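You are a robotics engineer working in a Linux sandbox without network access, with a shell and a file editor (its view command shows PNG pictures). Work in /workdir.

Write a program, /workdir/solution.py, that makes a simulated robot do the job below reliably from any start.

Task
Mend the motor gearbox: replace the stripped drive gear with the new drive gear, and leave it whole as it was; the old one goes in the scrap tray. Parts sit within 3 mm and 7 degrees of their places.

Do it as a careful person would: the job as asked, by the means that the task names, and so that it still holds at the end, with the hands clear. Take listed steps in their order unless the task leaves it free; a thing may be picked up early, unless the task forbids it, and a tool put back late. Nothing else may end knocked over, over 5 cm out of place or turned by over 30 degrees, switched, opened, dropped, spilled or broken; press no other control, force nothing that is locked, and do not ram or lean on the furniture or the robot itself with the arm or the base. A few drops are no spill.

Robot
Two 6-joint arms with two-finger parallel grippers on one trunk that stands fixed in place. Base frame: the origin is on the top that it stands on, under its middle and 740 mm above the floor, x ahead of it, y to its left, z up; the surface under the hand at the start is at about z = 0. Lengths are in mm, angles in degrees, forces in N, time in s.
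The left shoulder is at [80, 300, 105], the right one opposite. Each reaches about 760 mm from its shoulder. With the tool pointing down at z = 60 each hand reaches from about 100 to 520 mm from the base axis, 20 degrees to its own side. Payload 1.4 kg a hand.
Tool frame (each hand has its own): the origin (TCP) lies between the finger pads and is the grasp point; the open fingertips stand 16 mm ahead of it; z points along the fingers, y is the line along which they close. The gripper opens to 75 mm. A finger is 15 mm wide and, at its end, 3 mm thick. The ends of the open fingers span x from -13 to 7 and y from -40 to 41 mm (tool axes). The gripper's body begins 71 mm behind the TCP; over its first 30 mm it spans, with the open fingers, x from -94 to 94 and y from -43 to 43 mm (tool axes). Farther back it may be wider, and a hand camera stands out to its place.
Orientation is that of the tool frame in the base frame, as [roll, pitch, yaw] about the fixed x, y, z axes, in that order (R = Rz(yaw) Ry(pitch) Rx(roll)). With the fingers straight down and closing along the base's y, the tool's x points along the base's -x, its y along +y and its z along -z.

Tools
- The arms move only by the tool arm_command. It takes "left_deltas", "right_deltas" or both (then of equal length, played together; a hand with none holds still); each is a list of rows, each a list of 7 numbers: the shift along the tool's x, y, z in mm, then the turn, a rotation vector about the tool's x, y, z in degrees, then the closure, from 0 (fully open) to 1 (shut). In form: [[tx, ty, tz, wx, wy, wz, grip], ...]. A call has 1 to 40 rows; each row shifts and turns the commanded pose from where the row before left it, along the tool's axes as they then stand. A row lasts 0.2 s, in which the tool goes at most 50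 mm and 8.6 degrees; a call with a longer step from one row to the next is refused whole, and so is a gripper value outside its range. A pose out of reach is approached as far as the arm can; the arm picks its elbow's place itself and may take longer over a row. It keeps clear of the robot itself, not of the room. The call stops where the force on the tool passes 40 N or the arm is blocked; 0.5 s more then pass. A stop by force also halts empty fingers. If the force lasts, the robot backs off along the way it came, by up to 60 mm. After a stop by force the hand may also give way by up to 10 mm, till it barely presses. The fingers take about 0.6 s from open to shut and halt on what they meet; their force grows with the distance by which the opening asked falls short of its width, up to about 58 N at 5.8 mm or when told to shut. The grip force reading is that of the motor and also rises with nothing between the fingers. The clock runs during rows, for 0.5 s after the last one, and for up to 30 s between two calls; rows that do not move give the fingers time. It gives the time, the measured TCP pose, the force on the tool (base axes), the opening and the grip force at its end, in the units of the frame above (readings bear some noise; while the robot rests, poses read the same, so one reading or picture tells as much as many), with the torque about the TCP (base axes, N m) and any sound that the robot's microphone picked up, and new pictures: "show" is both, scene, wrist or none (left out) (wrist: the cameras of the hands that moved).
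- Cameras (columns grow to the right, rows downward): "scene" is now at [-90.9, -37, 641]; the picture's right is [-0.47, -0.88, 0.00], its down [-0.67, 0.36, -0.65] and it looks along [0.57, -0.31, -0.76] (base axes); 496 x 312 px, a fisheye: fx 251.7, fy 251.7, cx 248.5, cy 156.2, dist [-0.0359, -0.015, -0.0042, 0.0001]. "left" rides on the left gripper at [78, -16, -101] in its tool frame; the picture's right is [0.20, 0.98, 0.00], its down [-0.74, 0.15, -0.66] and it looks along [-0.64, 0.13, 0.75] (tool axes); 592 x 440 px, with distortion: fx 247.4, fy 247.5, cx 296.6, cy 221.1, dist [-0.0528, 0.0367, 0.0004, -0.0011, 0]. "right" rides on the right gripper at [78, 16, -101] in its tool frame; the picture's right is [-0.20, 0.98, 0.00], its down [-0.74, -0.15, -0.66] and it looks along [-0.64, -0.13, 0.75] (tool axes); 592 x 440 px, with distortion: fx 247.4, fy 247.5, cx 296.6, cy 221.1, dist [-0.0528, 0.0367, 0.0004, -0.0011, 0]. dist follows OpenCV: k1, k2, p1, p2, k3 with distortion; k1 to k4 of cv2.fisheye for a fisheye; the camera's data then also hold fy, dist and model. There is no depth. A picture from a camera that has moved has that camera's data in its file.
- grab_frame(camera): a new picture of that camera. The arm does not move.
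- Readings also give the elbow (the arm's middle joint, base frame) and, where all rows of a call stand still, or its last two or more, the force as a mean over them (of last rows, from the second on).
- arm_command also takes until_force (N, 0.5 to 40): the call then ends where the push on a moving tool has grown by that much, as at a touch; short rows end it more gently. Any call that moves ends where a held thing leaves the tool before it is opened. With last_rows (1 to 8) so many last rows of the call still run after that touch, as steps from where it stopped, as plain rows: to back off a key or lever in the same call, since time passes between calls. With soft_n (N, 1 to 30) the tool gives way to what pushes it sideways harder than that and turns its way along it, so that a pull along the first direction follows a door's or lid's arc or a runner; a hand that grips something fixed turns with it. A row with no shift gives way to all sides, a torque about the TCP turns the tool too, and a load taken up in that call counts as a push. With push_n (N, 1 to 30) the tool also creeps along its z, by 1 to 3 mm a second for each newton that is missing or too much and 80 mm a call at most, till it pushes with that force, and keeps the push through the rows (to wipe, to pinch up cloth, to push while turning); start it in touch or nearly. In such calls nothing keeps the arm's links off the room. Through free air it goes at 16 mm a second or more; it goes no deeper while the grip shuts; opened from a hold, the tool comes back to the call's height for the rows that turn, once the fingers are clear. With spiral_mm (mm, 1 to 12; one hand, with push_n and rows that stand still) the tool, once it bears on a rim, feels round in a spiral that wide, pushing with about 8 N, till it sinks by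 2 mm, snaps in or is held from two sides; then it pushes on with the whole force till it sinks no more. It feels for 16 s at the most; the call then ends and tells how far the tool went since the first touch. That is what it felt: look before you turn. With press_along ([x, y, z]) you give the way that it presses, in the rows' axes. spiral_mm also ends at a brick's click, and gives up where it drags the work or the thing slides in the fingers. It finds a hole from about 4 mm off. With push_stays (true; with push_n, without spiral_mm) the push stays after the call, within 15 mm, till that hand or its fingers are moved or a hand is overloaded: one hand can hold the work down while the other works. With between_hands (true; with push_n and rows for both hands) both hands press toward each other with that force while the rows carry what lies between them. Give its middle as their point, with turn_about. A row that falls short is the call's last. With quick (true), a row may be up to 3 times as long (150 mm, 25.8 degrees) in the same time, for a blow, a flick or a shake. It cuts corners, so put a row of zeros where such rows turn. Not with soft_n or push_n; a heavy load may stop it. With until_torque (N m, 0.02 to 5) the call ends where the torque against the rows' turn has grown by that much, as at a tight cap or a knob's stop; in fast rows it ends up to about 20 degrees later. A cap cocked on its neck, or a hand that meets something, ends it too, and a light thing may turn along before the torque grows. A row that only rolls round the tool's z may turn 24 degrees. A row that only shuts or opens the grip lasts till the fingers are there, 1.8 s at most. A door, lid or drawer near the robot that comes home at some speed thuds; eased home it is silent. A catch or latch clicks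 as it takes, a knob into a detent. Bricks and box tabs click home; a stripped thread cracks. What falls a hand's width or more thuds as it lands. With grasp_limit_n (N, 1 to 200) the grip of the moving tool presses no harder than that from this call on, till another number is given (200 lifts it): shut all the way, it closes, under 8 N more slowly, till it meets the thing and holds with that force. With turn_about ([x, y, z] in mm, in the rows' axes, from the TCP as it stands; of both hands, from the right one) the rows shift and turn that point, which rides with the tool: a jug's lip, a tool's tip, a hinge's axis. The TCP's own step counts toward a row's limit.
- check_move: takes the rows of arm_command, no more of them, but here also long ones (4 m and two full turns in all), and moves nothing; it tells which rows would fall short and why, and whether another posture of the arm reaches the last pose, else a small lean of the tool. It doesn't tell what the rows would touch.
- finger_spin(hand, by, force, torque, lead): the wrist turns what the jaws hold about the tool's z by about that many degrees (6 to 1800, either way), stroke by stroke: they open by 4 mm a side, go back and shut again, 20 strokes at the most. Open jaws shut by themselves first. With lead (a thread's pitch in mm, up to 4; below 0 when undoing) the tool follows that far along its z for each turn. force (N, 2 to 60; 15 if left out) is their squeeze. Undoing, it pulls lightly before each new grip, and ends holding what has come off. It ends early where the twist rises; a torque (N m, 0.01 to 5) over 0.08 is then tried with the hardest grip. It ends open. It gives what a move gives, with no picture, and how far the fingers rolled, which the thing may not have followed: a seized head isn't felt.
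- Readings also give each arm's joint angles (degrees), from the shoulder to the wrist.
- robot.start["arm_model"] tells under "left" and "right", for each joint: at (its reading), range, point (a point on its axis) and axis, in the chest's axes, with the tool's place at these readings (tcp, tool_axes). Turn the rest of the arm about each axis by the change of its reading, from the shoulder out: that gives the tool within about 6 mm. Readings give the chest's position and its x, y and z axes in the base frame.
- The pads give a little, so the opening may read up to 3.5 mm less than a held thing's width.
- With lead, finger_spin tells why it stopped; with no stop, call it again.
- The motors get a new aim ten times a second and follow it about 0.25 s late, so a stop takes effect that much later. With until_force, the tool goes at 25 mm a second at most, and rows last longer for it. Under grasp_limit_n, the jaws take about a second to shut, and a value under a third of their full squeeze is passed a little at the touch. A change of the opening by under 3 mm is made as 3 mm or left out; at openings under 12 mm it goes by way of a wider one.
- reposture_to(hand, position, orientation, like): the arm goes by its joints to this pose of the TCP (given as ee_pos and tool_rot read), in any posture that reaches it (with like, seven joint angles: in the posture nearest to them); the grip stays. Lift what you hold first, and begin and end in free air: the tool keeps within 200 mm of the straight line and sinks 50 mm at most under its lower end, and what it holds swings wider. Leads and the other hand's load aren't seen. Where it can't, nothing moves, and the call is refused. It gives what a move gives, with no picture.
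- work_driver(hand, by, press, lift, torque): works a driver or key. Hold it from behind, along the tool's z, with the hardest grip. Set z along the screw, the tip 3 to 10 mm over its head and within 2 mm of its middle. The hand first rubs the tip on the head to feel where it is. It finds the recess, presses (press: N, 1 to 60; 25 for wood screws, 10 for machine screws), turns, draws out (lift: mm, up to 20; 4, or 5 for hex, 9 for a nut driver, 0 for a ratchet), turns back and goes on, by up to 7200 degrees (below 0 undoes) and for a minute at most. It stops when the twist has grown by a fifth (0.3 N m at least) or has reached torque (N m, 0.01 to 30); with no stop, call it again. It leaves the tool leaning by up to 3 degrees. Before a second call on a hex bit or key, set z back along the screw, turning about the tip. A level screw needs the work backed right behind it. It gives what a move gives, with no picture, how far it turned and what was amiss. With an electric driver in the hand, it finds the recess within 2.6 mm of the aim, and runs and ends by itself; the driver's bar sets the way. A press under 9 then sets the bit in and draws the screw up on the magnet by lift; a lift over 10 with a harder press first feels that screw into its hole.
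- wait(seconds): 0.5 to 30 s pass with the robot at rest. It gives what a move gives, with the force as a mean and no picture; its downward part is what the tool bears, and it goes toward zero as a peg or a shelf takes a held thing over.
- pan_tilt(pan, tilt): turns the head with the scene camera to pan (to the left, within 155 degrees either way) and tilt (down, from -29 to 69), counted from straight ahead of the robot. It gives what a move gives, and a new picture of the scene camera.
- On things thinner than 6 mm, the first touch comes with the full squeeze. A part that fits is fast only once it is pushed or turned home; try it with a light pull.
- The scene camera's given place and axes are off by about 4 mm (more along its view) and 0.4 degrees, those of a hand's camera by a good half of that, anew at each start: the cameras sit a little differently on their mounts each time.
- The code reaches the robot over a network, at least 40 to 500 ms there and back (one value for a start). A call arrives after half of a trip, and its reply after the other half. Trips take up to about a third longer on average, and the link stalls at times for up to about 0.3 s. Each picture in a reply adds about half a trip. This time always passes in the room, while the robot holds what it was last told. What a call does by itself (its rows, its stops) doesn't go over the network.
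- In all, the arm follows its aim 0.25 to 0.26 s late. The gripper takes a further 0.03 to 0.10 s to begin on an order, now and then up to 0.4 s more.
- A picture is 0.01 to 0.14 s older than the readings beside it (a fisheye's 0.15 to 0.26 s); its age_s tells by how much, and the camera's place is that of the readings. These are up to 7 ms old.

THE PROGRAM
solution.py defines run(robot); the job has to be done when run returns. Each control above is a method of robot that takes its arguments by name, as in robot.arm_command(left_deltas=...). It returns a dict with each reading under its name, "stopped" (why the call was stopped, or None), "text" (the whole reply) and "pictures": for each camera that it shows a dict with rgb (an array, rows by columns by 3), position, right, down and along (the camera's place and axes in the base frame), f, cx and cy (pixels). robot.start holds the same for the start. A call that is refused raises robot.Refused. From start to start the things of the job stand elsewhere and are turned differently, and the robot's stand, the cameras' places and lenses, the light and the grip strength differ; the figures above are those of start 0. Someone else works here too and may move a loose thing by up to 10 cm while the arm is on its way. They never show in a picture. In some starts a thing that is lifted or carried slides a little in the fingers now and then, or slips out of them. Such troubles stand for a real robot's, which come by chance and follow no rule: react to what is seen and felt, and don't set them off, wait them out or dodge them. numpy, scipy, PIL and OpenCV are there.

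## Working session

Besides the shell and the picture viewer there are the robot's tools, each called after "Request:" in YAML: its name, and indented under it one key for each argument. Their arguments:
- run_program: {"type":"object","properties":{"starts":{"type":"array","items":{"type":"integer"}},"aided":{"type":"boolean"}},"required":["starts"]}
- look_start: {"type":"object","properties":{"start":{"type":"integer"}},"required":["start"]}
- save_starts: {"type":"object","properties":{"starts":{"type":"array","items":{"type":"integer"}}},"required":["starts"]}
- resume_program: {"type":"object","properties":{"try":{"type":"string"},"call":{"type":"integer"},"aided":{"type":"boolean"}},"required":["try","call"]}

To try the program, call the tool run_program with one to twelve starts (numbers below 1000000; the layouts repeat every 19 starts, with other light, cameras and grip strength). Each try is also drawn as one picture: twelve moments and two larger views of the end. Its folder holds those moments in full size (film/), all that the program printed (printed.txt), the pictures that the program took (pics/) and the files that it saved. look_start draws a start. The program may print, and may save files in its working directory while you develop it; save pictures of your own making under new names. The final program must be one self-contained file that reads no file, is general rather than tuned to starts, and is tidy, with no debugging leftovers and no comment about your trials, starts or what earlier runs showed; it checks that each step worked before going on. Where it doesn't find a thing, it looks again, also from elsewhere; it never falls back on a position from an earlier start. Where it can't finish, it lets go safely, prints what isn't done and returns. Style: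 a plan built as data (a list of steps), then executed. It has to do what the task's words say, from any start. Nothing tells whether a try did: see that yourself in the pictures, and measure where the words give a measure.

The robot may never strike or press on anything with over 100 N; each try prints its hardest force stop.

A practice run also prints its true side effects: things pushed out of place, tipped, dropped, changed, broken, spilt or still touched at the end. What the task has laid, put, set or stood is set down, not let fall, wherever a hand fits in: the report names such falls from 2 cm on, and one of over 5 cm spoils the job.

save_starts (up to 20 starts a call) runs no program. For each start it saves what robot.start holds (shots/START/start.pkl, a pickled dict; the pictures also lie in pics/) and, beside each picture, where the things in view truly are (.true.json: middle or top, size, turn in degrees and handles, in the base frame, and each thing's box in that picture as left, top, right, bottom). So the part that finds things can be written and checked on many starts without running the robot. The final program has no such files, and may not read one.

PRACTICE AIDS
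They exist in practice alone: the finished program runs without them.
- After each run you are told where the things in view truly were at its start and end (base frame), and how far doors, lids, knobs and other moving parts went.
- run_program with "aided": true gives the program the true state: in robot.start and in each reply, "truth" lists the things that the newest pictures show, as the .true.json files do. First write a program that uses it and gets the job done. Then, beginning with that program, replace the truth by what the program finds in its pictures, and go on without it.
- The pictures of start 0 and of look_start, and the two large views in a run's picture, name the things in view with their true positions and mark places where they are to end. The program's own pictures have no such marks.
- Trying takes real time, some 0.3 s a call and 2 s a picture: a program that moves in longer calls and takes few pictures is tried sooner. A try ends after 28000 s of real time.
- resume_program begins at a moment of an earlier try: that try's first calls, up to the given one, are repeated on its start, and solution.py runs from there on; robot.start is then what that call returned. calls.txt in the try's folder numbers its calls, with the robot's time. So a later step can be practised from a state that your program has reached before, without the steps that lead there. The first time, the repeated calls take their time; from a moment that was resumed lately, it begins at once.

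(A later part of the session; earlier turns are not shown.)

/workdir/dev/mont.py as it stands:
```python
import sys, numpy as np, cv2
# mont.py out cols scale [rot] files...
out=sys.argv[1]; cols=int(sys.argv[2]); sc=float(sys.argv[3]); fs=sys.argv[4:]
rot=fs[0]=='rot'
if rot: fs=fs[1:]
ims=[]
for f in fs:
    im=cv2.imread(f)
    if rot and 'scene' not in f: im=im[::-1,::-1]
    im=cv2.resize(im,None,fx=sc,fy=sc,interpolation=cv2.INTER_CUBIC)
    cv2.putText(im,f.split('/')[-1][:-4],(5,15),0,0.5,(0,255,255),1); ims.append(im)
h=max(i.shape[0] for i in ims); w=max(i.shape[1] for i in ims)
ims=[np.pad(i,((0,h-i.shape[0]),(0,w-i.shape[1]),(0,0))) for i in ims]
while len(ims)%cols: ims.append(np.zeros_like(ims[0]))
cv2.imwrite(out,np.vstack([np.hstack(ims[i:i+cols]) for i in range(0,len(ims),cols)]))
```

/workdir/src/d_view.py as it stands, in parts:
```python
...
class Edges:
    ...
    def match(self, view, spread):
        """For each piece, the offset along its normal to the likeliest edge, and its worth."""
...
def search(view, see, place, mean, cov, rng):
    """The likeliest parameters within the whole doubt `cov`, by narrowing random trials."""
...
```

View /workdir/runs/023_start79/film.png

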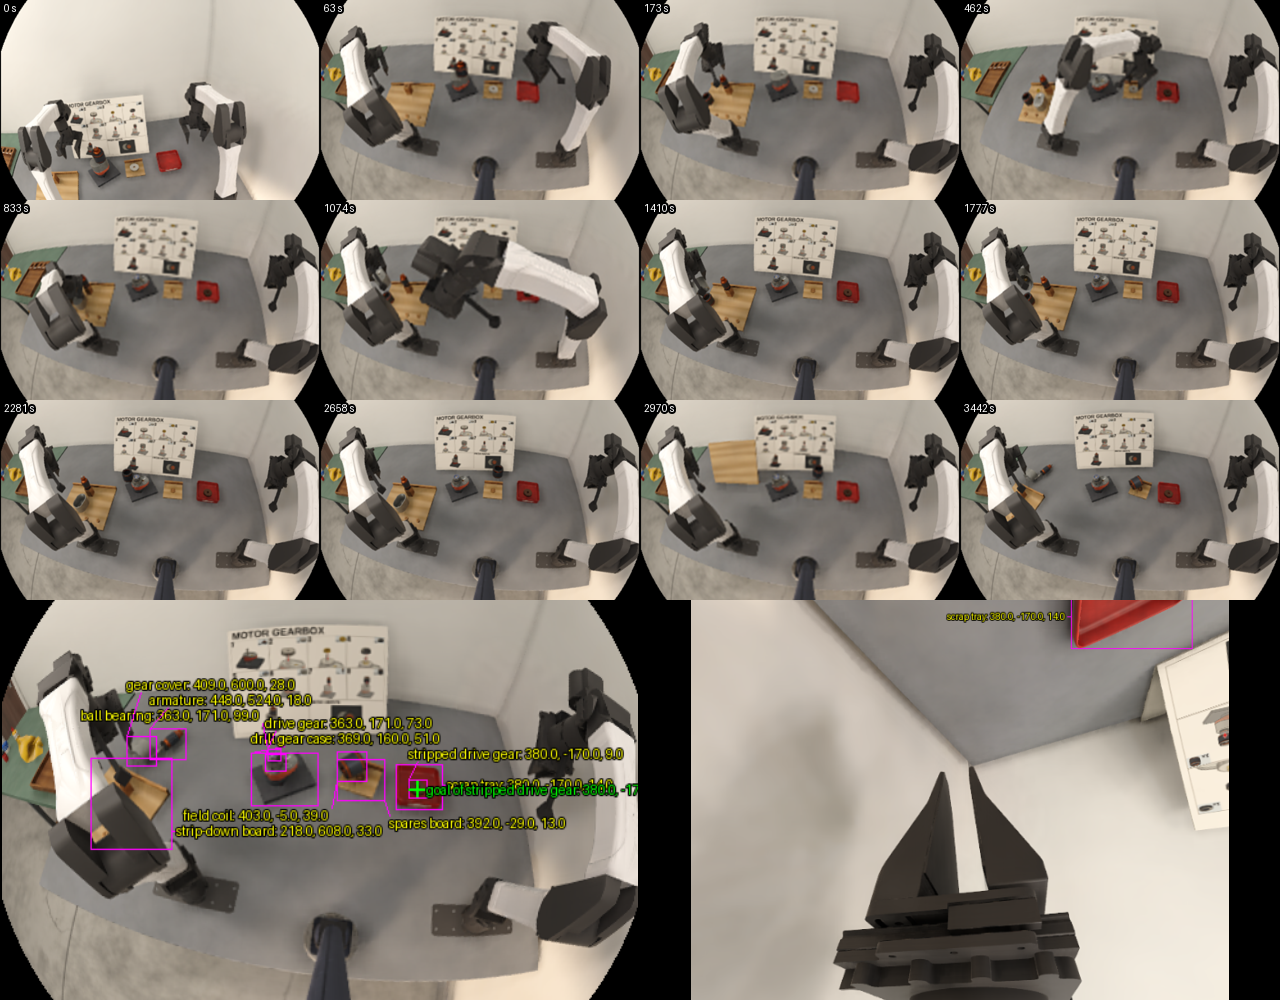

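```bash
cd /workdir && a=$(grep -n '#165 ' runs/023_start79/notes.txt | head -1 | cut -d: -f1); b=$(grep -n '#201 ' runs/023_start79/notes.txt | head -1 | cut -d: -f1); sed -n "${a},${b}p" runs/023_start79/notes.txt | cut -c1-300
```

```text
  #165 arm_command 4 {'show': 'wrist'} t 677.8 left [329.7, 322.3, 28.6] F [0.2, -0.2, 0.1] w 24.5 59.9  
  #166 arm_command 6 {'show': 'wrist'} t 679.8 left [329.0, 322.1, 57.9] F [0.1, 0.0, -1.2] w 24.5 60.3  
LOOK 166 left 2.8s case 0.80 cover 0.20 armature 0.95 bearing 0.77 new gear 0.39 board 0.88 rest 0.83 moved [-0.3  0.4 -0.5  0.1  0.1  0.1] held [ 0.1  0.   0.1 -0.1 -0.2 -0. ] ERR bearing[ 1.1  0.  -0.2] t0/0.1 board[ 1.4  1.1 -0. ] t0/0.0
>> put left case #166
>> park right #166
  #167 arm_command 17 {'show': 'wrist'} t 687.5 left [366.2, 167.1, 145.9] F [-0.2, -0.6, 0.9] w 24.5 60.0  
LOOK 167 left 2.4s case 0.67 bearing 0.78 ratchet 0.70 new gear 0.27 board 0.99 rest 1.00 spares 0.98 moved [ 0.6  0.1  0.1 -0.1 -0.1  0.1] held [ 0.2  0.1  0.1 -0.  -0.1 -0. ] ERR case[ 1.8  0.8 -0. ] t0/0.0 bearing[ 1.   0.2 -0.2] t0/0.3
>> settle left 0.9 case #167
  #168 arm_command 5 {'show': 'wrist'} t 691.8 left [364.9, 166.0, 126.3] F [1.4, -0.3, 0.3] w 24.5 60.4  
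LOOK 168 left 1.2s case 0.67 bearing 0.83 ratchet 0.75 new gear 0.30 board 0.99 rest 1.00 spares 0.98 moved [ 0.3  0.6 -0.2  0.   0.   0. ] held [ 0.1  0.   0.1 -0.1 -0.2 -0. ] ERR case[ 1.7  0.8 -0. ] t0/0.0 bearing[ 0.8  0.7 -0. ] t0/0.2
<< settle [-0.1 -0.1 -0.4 -0.  -0.2 -0.1] 1s
>> lower left 2.5 False #168
  #169 arm_command 3 {'show': 'wrist'} t 694.5 left [364.8, 166.9, 118.9] F [0.1, 0.0, 1.5] w 24.5 59.8  
LOOK 169 left 0.6s case 0.67 bearing 0.78 ratchet 0.65 new gear 0.30 board 0.98 rest 1.00 spares 0.97 moved [-0.1 -0.7  0.4 -0.1 -0.1 -0.1] held [ 0.1  0.   0.  -0.1 -0.2 -0. ] ERR case[ 1.7  0.8 -0. ] t0/0.0 bearing[ 1.5  0.7 -0. ] t0/0.1
<< lower [-0.4 -0.1  1.1 -0.  -0.1 -0.2] 1s
>> lower left 3 True #169
  #170 arm_command 4 {'show': 'wrist'} t 696.8 left [364.7, 167.4, 114.5] F [0.1, -0.9, 2.2] w 24.5 60.4  
LOOK 170 left 1.0s case 0.67 bearing 0.80 ratchet 0.60 new gear 0.23 board 0.99 rest 1.00 spares 0.97 moved [-0.  -0.4  0.2 -0.  -0.  -0.1] held [ 0.   0.   0.1 -0.  -0.3  0. ] ERR case[ 1.8  0.8 -0. ] t0/0.0 bearing[ 1.2  0.8 -0.2] t0/0.1
<< lower [-0.7 -0.  -0.   0.  -0.1 -0. ] 1s
  #171 arm_command 4 {} t 699.5 left [364.7, 167.3, 114.9] F [0.2, -0.5, -0.3] w 43.4 0.1  
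  #172 arm_command 6 {'show': 'wrist'} t 701.4 left [364.1, 167.7, 145.3] F [-1.9, 1.2, 0.1] w 43.4 0.1  
LOOK 172 left 0.5s case 0.64 bearing 0.84 ratchet 0.60 new gear 0.35 board 0.99 rest 1.00 spares 0.98 moved [ 0.1 -0.1  0.1 -0.  -0.   0. ]  ERR case[ 1.7  0.8 -0. ] t0/0.0 bearing[ 1.4  0.8 -0.1] t0/0.0
<< put ('case', array([-13.,   0.,  95.]), 0) 7s
>> move cover case #172
>> take left cover #172
>> seize left cover 52.52664175831664 #172
>> park right #172
  #173 arm_command 20 {'show': 'wrist'} t 707.5 left [226.2, 446.1, 93.2] F [0.3, 0.2, 0.6] w 73.4 0.1  
LOOK 173 left 0.8s case 0.99 cover 0.59 coil 0.66 armature 0.98 board 0.94 rest 0.86 moved [-0.5 -0.2  0.1  0.   0.1 -0.1]  ERR cover[ 2.8  1.7 -0.2] t0/0.0 board[ 2.3  1.5 -0. ] t0/0.0
>> settle left 3 cover #173
  #174 arm_command 2 {'show': 'wrist'} t 709.5 left [228.2, 445.1, 89.2] F [-0.1, 0.4, 1.0] w 73.4 0.1  
LOOK 174 left 0.3s case 0.96 cover 0.53 coil 0.64 armature 0.98 board 0.94 rest 0.88 moved [-0.6  0.8  0.1  0.1  0.1  0.2]  ERR cover[ 2.9  1.6 -0.2] t0/0.0 board[ 2.4  1.4 -0. ] t0/0.0
<< settle [-1.7  0.6 -1.8 -0.4  0.4  0.4] 0s
>> settle left 1.3 cover #174
  #175 arm_command 7 {'show': 'wrist'} t 712.0 left [230.6, 444.2, 38.5] F [-0.4, 0.1, 0.6] w 73.4 0.1  
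LOOK 175 left 1.7s case 0.60 cover 0.26 coil 0.86 board 0.96 rest 1.00 moved [-0.1  0.2  0.1 -0.  -0.   0.1]  ERR cover[ 2.9  1.6 -0.2] t0/0.0 board[ 2.5  1.5 -0. ] t0/0.0
<< settle [ 1.2 -0.3 -0.1 -0.2  0.1 -0.3] 2s
  #176 arm_command 4 {'show': 'wrist'} t 715.4 left [229.9, 444.7, 37.5] F [-0.4, 0.6, -0.8] w 55.4 59.9  
  #177 arm_command 9 {'show': 'wrist'} t 718.0 left [230.1, 444.5, 91.7] F [0.6, 0.2, -1.5] w 55.4 60.2  
LOOK 177 left 3.1s case 0.99 cover 0.13 coil 0.64 board 0.94 rest 1.00 moved [-0.4 -0.4 -0.4 -0.1  0.1 -0.1] held [0. 0. 0. 0. 0. 0.] ERR cover[ 0.5  1.  27.5] t1/0.4 board[ 2.4  1.5 -0. ] t0/0.0
>> put left case #177
>> park right #177
  #178 arm_command 34 {'show': 'wrist'} t 730.5 left [366.8, 157.9, 146.7] F [1.5, -0.8, -0.6] w 55.4 60.3  
LOOK 178 left 4.4s case 0.69 cover 0.17 bearing 0.00 ratchet 0.00 old gear 0.69 new gear 0.01 spares 0.92 tray 0.69 moved [ 0.3  0.6 -0.3  0.   0.   0.1] held [0. 0. 0. 0. 0. 0.] ERR case[ 1.7 -0.2 -0. ] t0/0.0 cover[ 0.9  1.6 27.3] t1/0.5
>> settle left 0.9 case #178
  #179 arm_command 3 {'show': 'wrist'} t 736.4 left [367.1, 159.7, 136.3] F [1.3, -0.3, -1.9] w 55.4 59.8  
LOOK 179 left 4.5s case 0.63 cover 0.22 ratchet 0.00 old gear 0.71 new gear 0.07 spares 0.82 tray 0.64 moved [0. 0. 0. 0. 0. 0.] held [0. 0. 0. 0. 0. 0.] ERR case[ 1.7 -0.2 -0. ] t0/0.0 cover[ 1.2  2.2 27. ] t1/0.0
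<< settle [ 0.4  0.3  0.2 -0.  -0.1  0.1] 5s
>> lower left 2.5 False #179
  #180 arm_command 6 {'show': 'wrist'} t 742.9 left [366.0, 160.0, 119.6] F [-1.8, 1.7, 5.2] w 55.4 60.0  
LOOK 180 left 1.9s case 0.55 cover 0.19 old gear 0.83 new gear 0.00 spares 0.90 tray 0.61 moved [0. 0. 0. 0. 0. 0.] held [0. 0. 0. 0. 0. 0.] ERR case[ 1.7 -0.2 -0. ] t0/0.0 cover[ 0.2  0.3 27.2] t1/0.6
  #181 arm_command 5 {'show': 'wrist'} t 746.7 left [365.7, 160.9, 118.8] F [-2.8, 0.7, 8.0] w 55.4 59.4  
LOOK 181 left 5.3s case 0.61 cover 0.19 old gear 0.89 new gear 0.00 spares 0.92 tray 0.63 moved [0. 0. 0. 0. 0. 0.] held [0. 0. 0. 0. 0. 0.] ERR case[ 1.7 -0.2 -0. ] t0/0.0 cover[-0.2  0.9 26.5] t0/0.5
>> feel left 2 #181
  #182 arm_command 19 {'show': 'wrist'} t 756.7 left [366.1, 160.3, 119.8] F [-1.9, 1.6, 1.9] w 55.4 59.8  
LOOK 182 left 4.7s case 0.59 cover 0.18 old gear 0.67 new gear 0.00 spares 0.89 tray 0.62 moved [0. 0. 0. 0. 0. 0.] held [0. 0. 0. 0. 0. 0.] ERR case[ 1.7 -0.2 -0. ] t0/0.0 cover[ 0.1  0.3 26.6] t1/0.2
>> feel left 3 #182
  #183 arm_command 19 {'show': 'wrist'} t 766.1 left [366.0, 160.4, 119.8] F [-1.9, 1.3, 1.5] w 55.4 60.2  
LOOK 183 left 4.1s case 0.57 cover 0.18 old gear 0.77 new gear 0.00 spares 0.84 tray 0.61 moved [0. 0. 0. 0. 0. 0.] held [0. 0. 0. 0. 0. 0.] ERR case[ 1.7 -0.2 -0. ] t0/0.0 cover[ 0.   0.4 26.6] t1/0.1
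>> feel left 4.5 #183
  #184 arm_command 19 {'show': 'wrist'} t 774.8 left [365.8, 160.5, 119.7] F [-1.4, 1.5, 1.0] w 55.4 60.1  
LOOK 184 left 4.5s case 0.59 cover 0.19 old gear 0.83 new gear 0.00 spares 0.90 tray 0.66 moved [0. 0. 0. 0. 0. 0.] held [0. 0. 0. 0. 0. 0.] ERR case[ 1.7 -0.2 -0. ] t0/0.0 cover[-0.1  0.4 26.5] t1/0.1
>> feel left 6 #184
  #185 arm_command 19 {'show': 'wrist'} t 784.0 left [365.9, 160.7, 119.7] F [-1.7, 0.9, 0.6] w 55.4 59.5  
LOOK 185 left 4.3s case 0.58 cover 0.16 old gear 0.80 new gear 0.00 spares 0.88 tray 0.66 moved [0. 0. 0. 0. 0. 0.] held [0. 0. 0. 0. 0. 0.] ERR case[ 1.7 -0.2 -0. ] t0/0.0 cover[-0.   0.6 27.5] t1/0.2
!! lower left 2.5 False the cover stays 9 mm high
!! put left case the cover stays 9 mm high
!! move cover case the cover stays 9 mm high
>> regain #185
  #186 arm_command 5 {'show': 'wrist'} t 790.1 left [366.0, 160.9, 144.7] F [-0.5, 0.4, -3.2] w 55.4 59.8  
>> put left board #186
>> park right #186
  #187 arm_command 34 {'show': 'wrist'} t 799.8 left [228.7, 447.6, 91.6] F [0.2, 0.7, -1.0] w 55.2 59.7  
LOOK 187 left 3.8s case 0.99 cover 0.11 coil 0.67 board 0.99 rest 0.90 moved [-0.3 -0.3  0.2 -0.   0.1 -0.1] held [0. 0. 0. 0. 0. 0.] ERR cover[ 1.6  0.5 27.8] t1/0.4 board[ 2.9  1.1 -0. ] t0/0.0
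>> settle left 3 board #187
  #188 arm_command 7 {'show': 'wrist'} t 805.9 left [228.2, 444.9, 62.5] F [-7.9, -3.2, 19.6] w 55.4 59.6  
LOOK 188 left 3.2s case 0.96 cover 0.10 coil 0.70 board 1.00 moved [ 1.3  1.4  2.9  0.3 -0.3 -0. ] held [0. 0. 0. 0. 0. 0.] ERR cover[ 2.6  1.5 27.6] t0/0.8 board[ 3.4  1.2 -0. ] t0/0.0
  #189 arm_command 5 {'show': 'wrist'} t 811.0 left [227.3, 443.8, 60.1] F [-13.0, -6.1, 32.5] w 55.4 59.3  
!! settle left 3 board something is in the way of the left hand
!! put left board something is in the way of the left hand
!! regain something is in the way of the left hand
>> regain #189
  #190 arm_command 6 {'show': 'wrist'} t 813.0 left [232.1, 447.5, 69.1] F [-0.1, -0.4, -2.0] w 55.2 59.8  
  #191 arm_command 5 {'show': 'wrist'} t 814.8 left [234.4, 449.2, 80.0] F [-0.2, -0.3, -2.4] w 55.2 60.0  
  #192 arm_command 3 {'show': 'wrist'} t 816.2 left [235.0, 449.3, 86.3] F [-0.1, -0.3, -3.1] w 55.2 59.7  
>> put left board #192
>> park right #192
  #193 arm_command 12 {'show': 'wrist'} t 820.2 left [231.0, 445.3, 86.8] F [-0.3, 0.4, -0.2] w 55.2 59.6  
LOOK 193 left 3.8s case 0.99 cover 0.12 coil 0.65 board 0.99 moved [-0.9 -0.8 -1.6 -0.2  0.3 -0. ] held [0. 0. 0. 0. 0. 0.] ERR cover[ 1.6  1.4 28. ] t2/0.8 board[ 3.1  0.2 -0. ] t0/0.0
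>> settle left 3 board #193
  #194 arm_command 7 {'show': 'wrist'} t 826.2 left [229.2, 444.1, 62.3] F [-8.6, -5.8, 19.8] w 55.4 59.8  
LOOK 194 left 3.2s case 0.94 cover 0.06 coil 0.70 board 0.88 moved [ 1.5  1.2  3.   0.3 -0.4 -0.1] held [0. 0. 0. 0. 0. 0.] ERR cover[ 1.8  1.5 27.6] t0/0.7 board[ 3.5  0.4 -0. ] t0/0.0
  #195 arm_command 5 {'show': 'wrist'} t 831.3 left [228.3, 442.7, 65.6] F [-1.9, -1.3, 5.5] w 55.4 59.8 stopped in row 5 (left hand): the force on the tool passed its limit at 41 N (the readings are from after the stop); the commanded pose is now the measured one ["left joints allow a turn about th
!! settle left 3 board the left hand halted: stopped in row 5 (left hand): the force on the tool passed its limit at 41 N (the readings are from after the stop); the commanded pose is now the measured one
!! put left board the left hand halted: stopped in row 5 (left hand): the force on the tool passed its limit at 41 N (the readings are from after the stop); the commanded pose is now the measured one
!! regain the left hand halted: stopped in row 5 (left hand): the force on the tool passed its limit at 41 N (the readings are from after the stop); the commanded pose is now the measured one
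>> regain #195
  #196 arm_command 5 {'show': 'wrist'} t 833.1 left [233.6, 446.3, 71.4] F [0.0, 0.1, -2.9] w 55.4 59.7  
  #197 arm_command 4 {'show': 'wrist'} t 834.7 left [235.9, 444.7, 79.5] F [0.2, 0.2, -2.1] w 55.4 59.4  
  #198 arm_command 3 {'show': 'wrist'} t 836.1 left [237.3, 443.7, 86.2] F [-0.3, 0.1, -1.9] w 55.4 59.5  
>> put left board #198
>> park right #198
  #199 arm_command 14 {'show': 'wrist'} t 840.5 left [232.2, 444.1, 86.1] F [0.0, 0.0, -1.5] w 55.4 59.9  
LOOK 199 left 3.7s case 0.99 cover 0.09 coil 0.66 board 0.99 moved [-1.  -1.2 -1.8 -0.3  0.3 -0.1] held [0. 0. 0. 0. 0. 0.] ERR cover[ 1.8  0.9 27.3] t2/1.0 board[ 2.2  0.6 -0. ] t0/0.0
>> settle left 3 board #199
  #200 arm_command 7 {'show': 'wrist'} t 846.5 left [230.8, 443.1, 62.6] F [-8.2, -6.6, 20.5] w 55.4 60.1  
LOOK 200 left 3.2s case 0.84 cover 0.13 coil 0.67 board 0.95 moved [ 1.3  1.2  2.8  0.3 -0.4 -0. ] held [0. 0. 0. 0. 0. 0.] ERR cover[ 2.1  1.4 27.7] t1/0.7 board[ 2.7  0.8 -0. ] t0/0.0
  #201 arm_command 5 {'show': 'wrist'} t 851.4 left [229.6, 441.0, 65.6] F [-2.8, -1.3, 5.7] w 55.4 59.4 stopped in row 5 (left hand): the force on the tool passed its limit at 42 N (the readings are from after the stop); the commanded pose is now the measured one ["left joints allow a turn about th
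```

```bash
cd /workdir && R=runs/023_start79; python dev/mont.py /tmp/m.png 3 0.45 $R/v172.jpg $R/v175.jpg $R/v177.jpg $R/v179.jpg $R/v181.jpg $R/v183.jpg $R/v185.jpg $R/v188.jpg $R/v194.jpg
```

```text
(no output)
```

View /tmp/m.png

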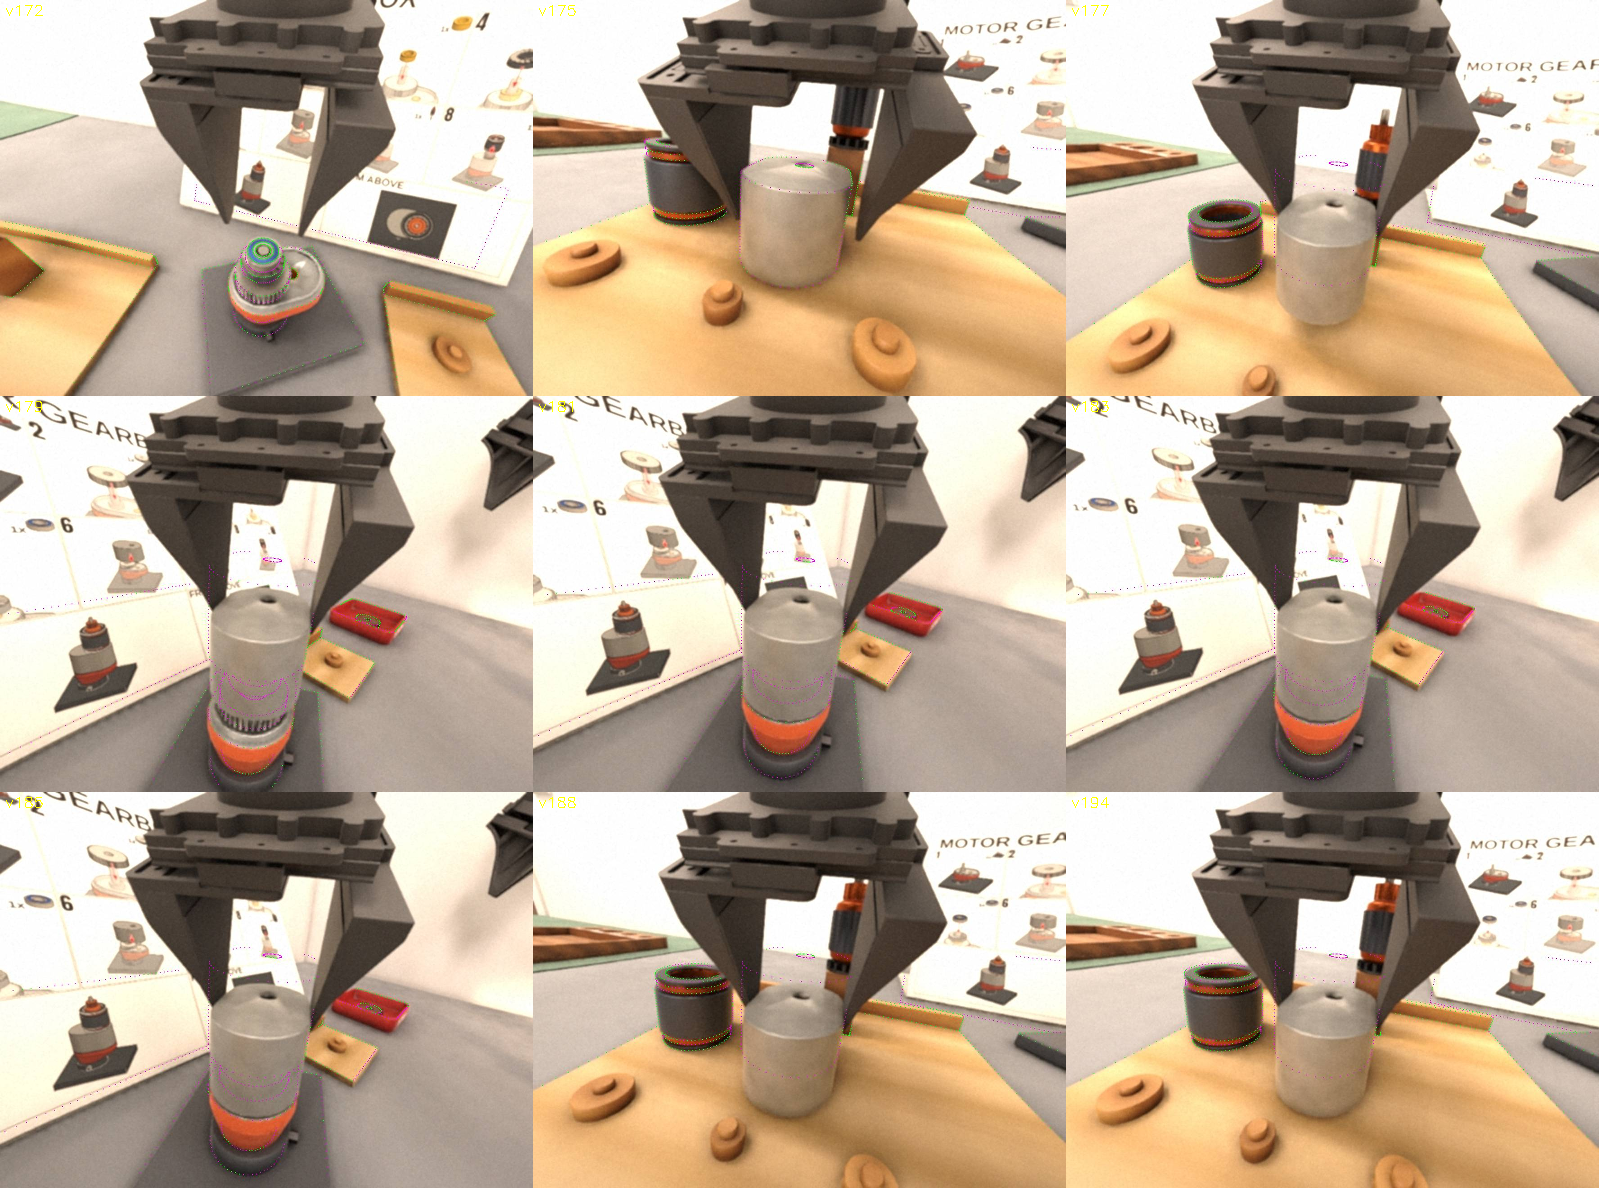

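```bash
cd /workdir && cat > /tmp/sl.py <<'E'
import re,glob,numpy as np
names='coil armature cover bearing ratchet spacer old gear new gear'
for f in sorted(glob.glob('runs/0[12]*/notes.txt')):
    if int(f.split('/')[1][:3])<14: continue
    cur=None; out=[]
    for l in open(f):
        m=re.match(r'>> (?:take|seize) \w+ ([a-z ]+?)(?: [\d.]+)? #',l)
        if m: cur=m.group(1)
        if l.startswith('LOOK') and ' held [' in l:
            h=np.array(re.search(r'held \[([^\]]*)\]',l).group(1).split(),float)
            e=re.search(r'ERR.*?'+re.escape(cur)+r'\[([^\]]*)\] t(\d+)/([\d.]+)',l) if cur else None
            sc=re.search(re.escape(cur)+r' ([\d.]+)',l) if cur else None
            err=np.array(e.group(1).split(),float) if e else np.zeros(3)
            if abs(err[2])>4 or (e and float(e.group(3))>4): out.append((l.split()[1],cur,err.tolist(),e.group(2),e.group(3),sc and sc.group(1)))
    if out: print(f, len(out), out[:3])
E
python /tmp/sl.py; cat dev/rp.py; cat dev/main.py | head -150
```

```text
runs/016_start24/notes.txt 2 [('64', 'bearing', [0.8, -0.3, 1.1], '1', '5.3', '0.81'), ('148', 'bearing', [1.0, 0.1, 0.6], '0', '4.4', '0.81')]
runs/016_start25/notes.txt 1 [('52', 'cover', [-1.4, 2.6, -0.6], '5', '5.1', '0.89')]
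runs/016_start27/notes.txt 1 [('92', 'old gear', [1.4, 1.4, 0.4], '0', '4.4', '0.65')]
runs/017_start28/notes.txt 7 [('57', 'armature', [2.3, -0.3, 0.5], '90', '89.4', '0.73'), ('58', 'armature', [2.3, -1.0, 0.6], '93', '91.7', '0.75'), ('59', 'armature', [2.4, -1.2, 0.4], '92', '90.8', '0.77')]
runs/017_start29/notes.txt 8 [('59', 'armature', [-0.5, 2.1, -0.1], '90', '90.2', '0.67'), ('61', 'armature', [-0.9, 1.2, 0.3], '91', '91.1', '0.72'), ('62', 'armature', [-1.3, 0.9, 0.4], '91', '90.7', '0.63')]
runs/017_start30/notes.txt 4 [('57', 'armature', [4.5, -1.3, -0.2], '93', '92.8', '0.64'), ('126', 'ratchet', [6.2, -2.9, -0.8], '180', '179.8', '0.79'), ('127', 'ratchet', [5.7, -1.9, 1.1], '109', '108.9', '0.70')]
runs/017_start31/notes.txt 6 [('70', 'cover', [2.2, -0.2, 0.3], '91', '89.6', '0.68'), ('72', 'cover', [1.2, -0.7, -0.0], '150', '30.6', '0.82'), ('80', 'cover', [1.5, 2.1, 2.0], '151', '29.7', '0.74')]
runs/017_start32/notes.txt 12 [('45', 'armature', [-1.5, -0.4, -0.1], '100', '100.1', '0.71'), ('47', 'armature', [-2.6, -0.1, -0.1], '91', '91.4', '0.91'), ('48', 'armature', [-2.1, 0.4, -0.1], '90', '90.3', '0.75')]
runs/017_start33/notes.txt 8 [('64', 'armature', [1.8, 0.9, -0.2], '105', '104.5', '0.63'), ('65', 'armature', [0.3, 0.5, 0.5], '90', '90.4', '0.74'), ('66', 'armature', [0.1, 0.7, 0.8], '90', '90.4', '0.66')]
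runs/017_start34/notes.txt 5 [('53', 'armature', [-3.5, 1.4, 0.5], '90', '90.2', '0.48'), ('91', 'cover', [-2.0, 2.1, -0.5], '171', '170.2', '0.49'), ('93', 'cover', [-2.6, 4.7, -0.4], '99', '98.9', '0.62')]
runs/017_start35/notes.txt 5 [('64', 'armature', [1.9, -1.2, 0.3], '91', '89.9', '0.73'), ('65', 'armature', [0.1, -0.5, 0.3], '91', '90.0', '0.73'), ('66', 'armature', [-0.1, -0.3, 0.3], '91', '90.1', '0.56')]
runs/021_start48/notes.txt 1 [('108', 'new gear', [2.1, 3.1, 0.8], '25', '27.1', '0.76')]
runs/021_start49/notes.txt 17 [('165', 'new gear', [-141.9, -251.4, 26.0], '149', '0.2', '0.61'), ('166', 'new gear', [-29.8, 95.4, 107.5], '149', '0.6', '0.90'), ('167', 'new gear', [-28.2, 97.5, 92.1], '149', '0.6', '0.90')]
runs/021_start50/notes.txt 3 [('128', 'ratchet', [1.2, 5.0, -1.5], '179', '179.6', '0.62'), ('131', 'ratchet', [1.1, -1.0, -0.6], '103', '104.0', '0.69'), ('141', 'ratchet', [0.7, -1.2, 2.9], '103', '102.9', '0.51')]
runs/021_start51/notes.txt 1 [('121', 'new gear', [2.4, 1.4, 0.5], '22', '21.3', '0.65')]
runs/021_start52/notes.txt 3 [('141', 'new gear', [0.1, 3.0, 0.7], '19', '19.2', '0.85'), ('254', 'cover', [0.6, 1.9, -0.5], '10', '9.3', '0.60'), ('335', 'coil', [0.6, 2.0, 0.6], '91', '88.5', '0.34')]
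runs/021_start54/notes.txt 7 [('108', 'old gear', [1.8, -1.3, -2.1], '155', '25.4', '0.68'), ('131', 'new gear', [0.5, 0.9, 0.2], '156', '22.5', '0.40'), ('242', 'armature', [0.7, 0.2, 0.4], '90', '90.8', '0.61')]
runs/021_start55/notes.txt 4 [('96', 'old gear', [-1.4, 1.1, 0.6], '1', '4.4', '0.73'), ('183', 'cover', [0.2, 2.3, -0.5], '90', '89.9', '0.83'), ('184', 'cover', [-2.3, 0.5, 1.0], '86', '85.4', '1.00')]
runs/021_start56/notes.txt 7 [('137', 'new gear', [-1.7, -2.1, -0.1], '22', '21.5', '0.65'), ('180', 'ratchet', [1.0, -3.2, -0.5], '180', '179.5', '0.65'), ('181', 'ratchet', [-0.2, -4.3, 3.4], '100', '100.4', '0.75')]
runs/021_start57/notes.txt 1 [('114', 'new gear', [0.6, -1.2, 0.4], '17', '17.9', '0.74')]
runs/023_start70/notes.txt 5 [('221', 'armature', [3.8, -0.9, 0.5], '99', '98.9', '0.57'), ('223', 'armature', [0.9, 0.2, 0.9], '90', '90.0', '0.60'), ('224', 'armature', [1.7, 1.5, 1.0], '90', '89.9', '0.64')]
runs/023_start71/notes.txt 11 [('254', 'bearing', [-0.3, 0.3, 3.1], '90', '88.8', '0.71'), ('256', 'bearing', [-0.9, 2.5, 0.6], '46', '44.3', '0.75'), ('257', 'bearing', [-1.0, 3.2, 0.5], '46', '44.3', '0.60')]
runs/023_start72/notes.txt 10 [('50', 'armature', [-2.6, 1.6, 0.0], '90', '90.1', '0.83'), ('51', 'armature', [-2.2, 0.3, 0.3], '90', '89.8', '0.95'), ('52', 'armature', [-2.7, 0.8, 0.4], '91', '90.3', '0.82')]
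runs/023_start73/notes.txt 4 [('79', 'ratchet', [4.2, 0.7, -0.9], '180', '179.6', '0.69'), ('80', 'ratchet', [2.6, -0.4, 0.8], '105', '105.1', '0.70'), ('88', 'ratchet', [2.4, 0.7, -0.3], '105', '105.3', '0.50')]
runs/023_start74/notes.txt 14 [('33', 'coil', [-0.9, 0.2, 0.0], '91', '88.6', '0.43'), ('58', 'armature', [-1.4, 0.1, 0.7], '90', '90.1', '0.75'), ('59', 'armature', [-2.0, -0.6, 0.9], '91', '91.4', '0.79')]
runs/023_start75/notes.txt 5 [('237', 'armature', [-0.9, 0.3, -0.1], '90', '90.5', '0.64'), ('239', 'armature', [-1.4, -0.5, 0.1], '90', '90.2', '0.70'), ('240', 'armature', [-1.4, -1.3, 0.4], '90', '90.1', '0.67')]
runs/023_start76/notes.txt 1 [('143', 'spacer', [2.9, 0.6, -1.4], '147', '32.7', '0.75')]
runs/023_start77/notes.txt 10 [('55', 'armature', [3.7, 0.9, -0.0], '89', '89.3', '0.69'), ('57', 'armature', [1.3, 1.4, -2.4], '4', '4.4', '0.71'), ('157', 'new gear', [1.6, 1.1, 0.5], '23', '24.9', '0.78')]
runs/023_start78/notes.txt 1 [('39', 'coil', [1.5, 0.2, 1.2], '90', '89.7', '0.40')]
runs/023_start79/notes.txt 31 [('177', 'cover', [0.5, 1.0, 27.5], '1', '0.4', '0.13'), ('178', 'cover', [0.9, 1.6, 27.3], '1', '0.5', '0.17'), ('179', 'cover', [1.2, 2.2, 27.0], '1', '0.0', '0.22')]
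runs/023_start80/notes.txt 1 [('219', 'armature', [-1.7, 2.8, 0.7], '90', '89.6', '0.77')]
runs/023_start81/notes.txt 5 [('46', 'armature', [1.3, 0.8, -0.6], '83', '83.4', '0.93'), ('48', 'armature', [0.9, -2.3, 1.7], '89', '88.8', '0.81'), ('49', 'armature', [0.8, -2.0, 1.5], '90', '89.8', '0.80')]
# offline: rebuild the state of a run at a look, for planning
from pl import *
def state(run,n,start):
    S=Sim(start%19); T=S.T
    d=[d for tag,d in logs(run) if tag=='look' and d['n']<=n][-1]
    for k,t in T.items():
        if k not in d['things']:
            if k not in('rest','leaflet'): t.parent=t.seat=None
            continue
        p,par=d['things'][k]
        t.put(T[par] if par in T else None, inverse(d['things'][par][0])@p if par in T else p, flat(1))
    return S,d
def table(S,part,pitches=(110,100,88,80,72,64,58,50,44,36),gap=10):
    pose=part.pose(); st,foot=footing(part.name,pose)
    for arm in S.B.nearest(pose[:3,3])[:1]:
      print(arm.side,'reach',round(arm.polar(pose[:3,3])[1]),'courses',list(range(-110,111,10)))
      for pitch in pitches:
        row=[]
        for c in range(-110,111,10):
            g=grasp_of(st,st.grips[-1],arm.polar(pose[:3,3])[0]-heading(foot[:3,0])+c,pitch,gap); poses=[above(pose@g.tool,h) for h in np.linspace(0,S.P.rise(part,pose,g),5)]; balls=placed(arm.balls(g.spread),poses)
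            fl=carry(pose,part.outline)[:,2].min()
            ok=arm.joints_for(poses[0],margin=2) is not None and arm.joints_for(poses[-1],margin=1,tips=(0,4)) is not None
            row.append(('%4d'%S.P.room(arm,balls,part,fl)+('_' if (balls[:,2]-balls[:,3]).min()<fl-4.5 else ' ')) if ok else '   . ')
        print('%4d'%pitch,''.join(row))
if __name__=='__main__':
  for start,n,name,c in ((48,80,'spacer',(388,463,13)),(51,139,'spacer',(336,262,13)),(55,154,'bearing',(324,508,13)),(57,85,'spacer',(344,432,29)),(52,198,'ratchet',None)):
    S,d=state('021_start%d'%start,n,start); part=S.T[name]
    print(start,name,part.centre(part.pose()).round(),round(lean_of(part.pose())),'on board',carry(inverse(S.T['board'].pose()),part.centre(part.pose())).round())
    if c: part.put(None,upright(*part.centre(part.pose())[:2],0,c[2]-3.7),flat(1))
    table(S,part)
TN = {'case': 'drill gear case', 'board': 'strip-down board', 'spares': 'spares board', 'tray': 'scrap tray', 'coil': 'field coil', 'armature': 'armature', 'cover': 'gear cover',
      'bearing': 'ball bearing', 'ratchet': 'hammer ratchet', 'spacer': 'spindle spacer', 'old gear': 'stripped drive gear', 'new gear': 'drive gear'}
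SPY = None
def pname(p): return getattr(p, 'name', getattr(p, 'side', None))
_look = Bench.look
def look(s, camera, **k):
    t0 = time.process_time(); arm = isinstance(camera, Arm); before = camera.eye(); bp = camera.pose() if arm else before
    view = _look(s, camera, **k)
    err = ''
    for t in SPY.last.get('truth', []):
        for k, v in TN.items():
            th = s.things[k]
            if v == t['name'] and th.known() and (th is camera.held or th is FOCUS[0] or th is FOCUS[1]):
                p = th.pose(); c = carry(p, UP * (th.height / 2 if k in STANCES else t['centre'][2]))
                err += ' %s%s t%s/%.1f' % (k, (c - t['centre']).round(1), t['tilt'], lean_of(p))
    say('LOOK', SPY.n, pname(camera) or 'head', '%.1fs' % (time.process_time() - t0), ' '.join('%s %.2f' % (t.name, f) for t, f in s.seen.items()), 'moved', gap_between(bp, camera.pose() if arm else camera.eye()).round(1),
        'held %s' % s.belief.mean[camera.held.block].round(1) if camera.held else '', 'ERR' + err if err else '')
    im = camera.picture['rgb'][:, :, ::-1]
    if view.scene:
        e = sight(view, *zip(*view.scene))
        if len(e.body): e.miss, e.worth = e.match(view, 0.8)
        im = overlay(camera.picture, e, 2)
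    cv2.imwrite('v%03d%s.jpg' % (SPY.n, '' if arm else 'h'), im, [cv2.IMWRITE_JPEG_QUALITY, 70])
    keep('look', dict(n=SPY.n, side=pname(camera) or 'scene', pic={k: (cv2.imencode('.jpg', v, [cv2.IMWRITE_JPEG_QUALITY, 95])[1] if k == 'rgb' else v) for k, v in camera.picture.items()}, eye=camera.eye(), truth=dict(SPY.truth),
                      **(dict(mount=camera.mount, width=camera.width, joints=camera.joints) if arm else {}),
                      things={t.name: (t.pose(), pname(t.parent)) for t in s.known()}))
    return view
Bench.look = look
FOCUS = [None, None]
def traced(cls, name, after=None, loud=False):
    f = getattr(cls, name)
    def g(s, *a, **k):
        label = [pname(x) if isinstance(x, (Thing, Arm)) else x for x in a if isinstance(x, (Thing, Arm, int, float, bool, str))]
        if name == 'take': FOCUS[:] = a[1], a[1].lineage()[0]
        if name == 'put': FOCUS[:] = a[0].held, a[1].lineage()[0] if a[1] else None
        if name == 'find': FOCUS[:] = a[0], None
        say('>>', name, *label, '#%d' % SPY.n); t0 = time.process_time()
        try: r = f(s, *a, **k)
        except (Mishap, Stuck) as m:
            say('!!', name, *label, m)
            if not getattr(m, 'told', 0): m.told = 1; print('#%d' % SPY.n, name, *label, '-', m)
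            raise
        if after: say('<<', name, after(s, r, *a), '%.0fs' % (time.process_time() - t0))
        if loud and loud(s, r, *a): print('#%d' % SPY.n, name, *label, after(s, r, *a) if after else '')
        return r
    setattr(cls, name, g)
def where(th): return (th.centre(th.pose()).round(), 'lean %.0f' % lean_of(th.pose()), 'yaw %.0f' % heading(th.pose()[:3, 0]), pname(th.parent)) if th.known() else None
for n_ in ('move', 'take', 'seize', 'survey', 'park', 'regain', 'give_up'): traced(Worker, n_)
traced(Worker, 'feel', loud=lambda *a: True)
traced(Worker, 'hand_over', loud=lambda *a: True)
traced(Worker, 'put', lambda s, r, arm, parent, seat: (pname(parent), seat[:3, 3].round(), round(lean_of(seat))), loud=lambda s, r, arm, parent, seat: parent is None)
traced(Worker, 'find', lambda s, r, th: where(th), loud=lambda s, r, th: th.last_seen is not None)
traced(Worker, 'notice', lambda s, r, th: where(th), loud=lambda s, r, th: not th.known())
traced(Worker, 'settle', lambda s, r, arm, aim, *a: gap_between(aim(), arm.pose()).round(1))
traced(Worker, 'lower', lambda s, r, arm, aim, *a: gap_between(aim(), arm.pose()).round(1))
traced(Search, 'add', lambda s, r, *a: [(l.centre.round().tolist(), round(lean_of(l.pose)), round(l.score, 1), l.witnesses) for l in s.leads])
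traced(Arm, 'find_mount', lambda s, r, *a: r, loud=lambda s, r, *a: not r)
_run = run
def run(robot):
    global SPY
    SPY = Spy(robot)
    _run(SPY)
    print('calls', SPY.n, 'time', SPY.last.get('time_s'), 'cpu %.0f' % time.process_time())
```

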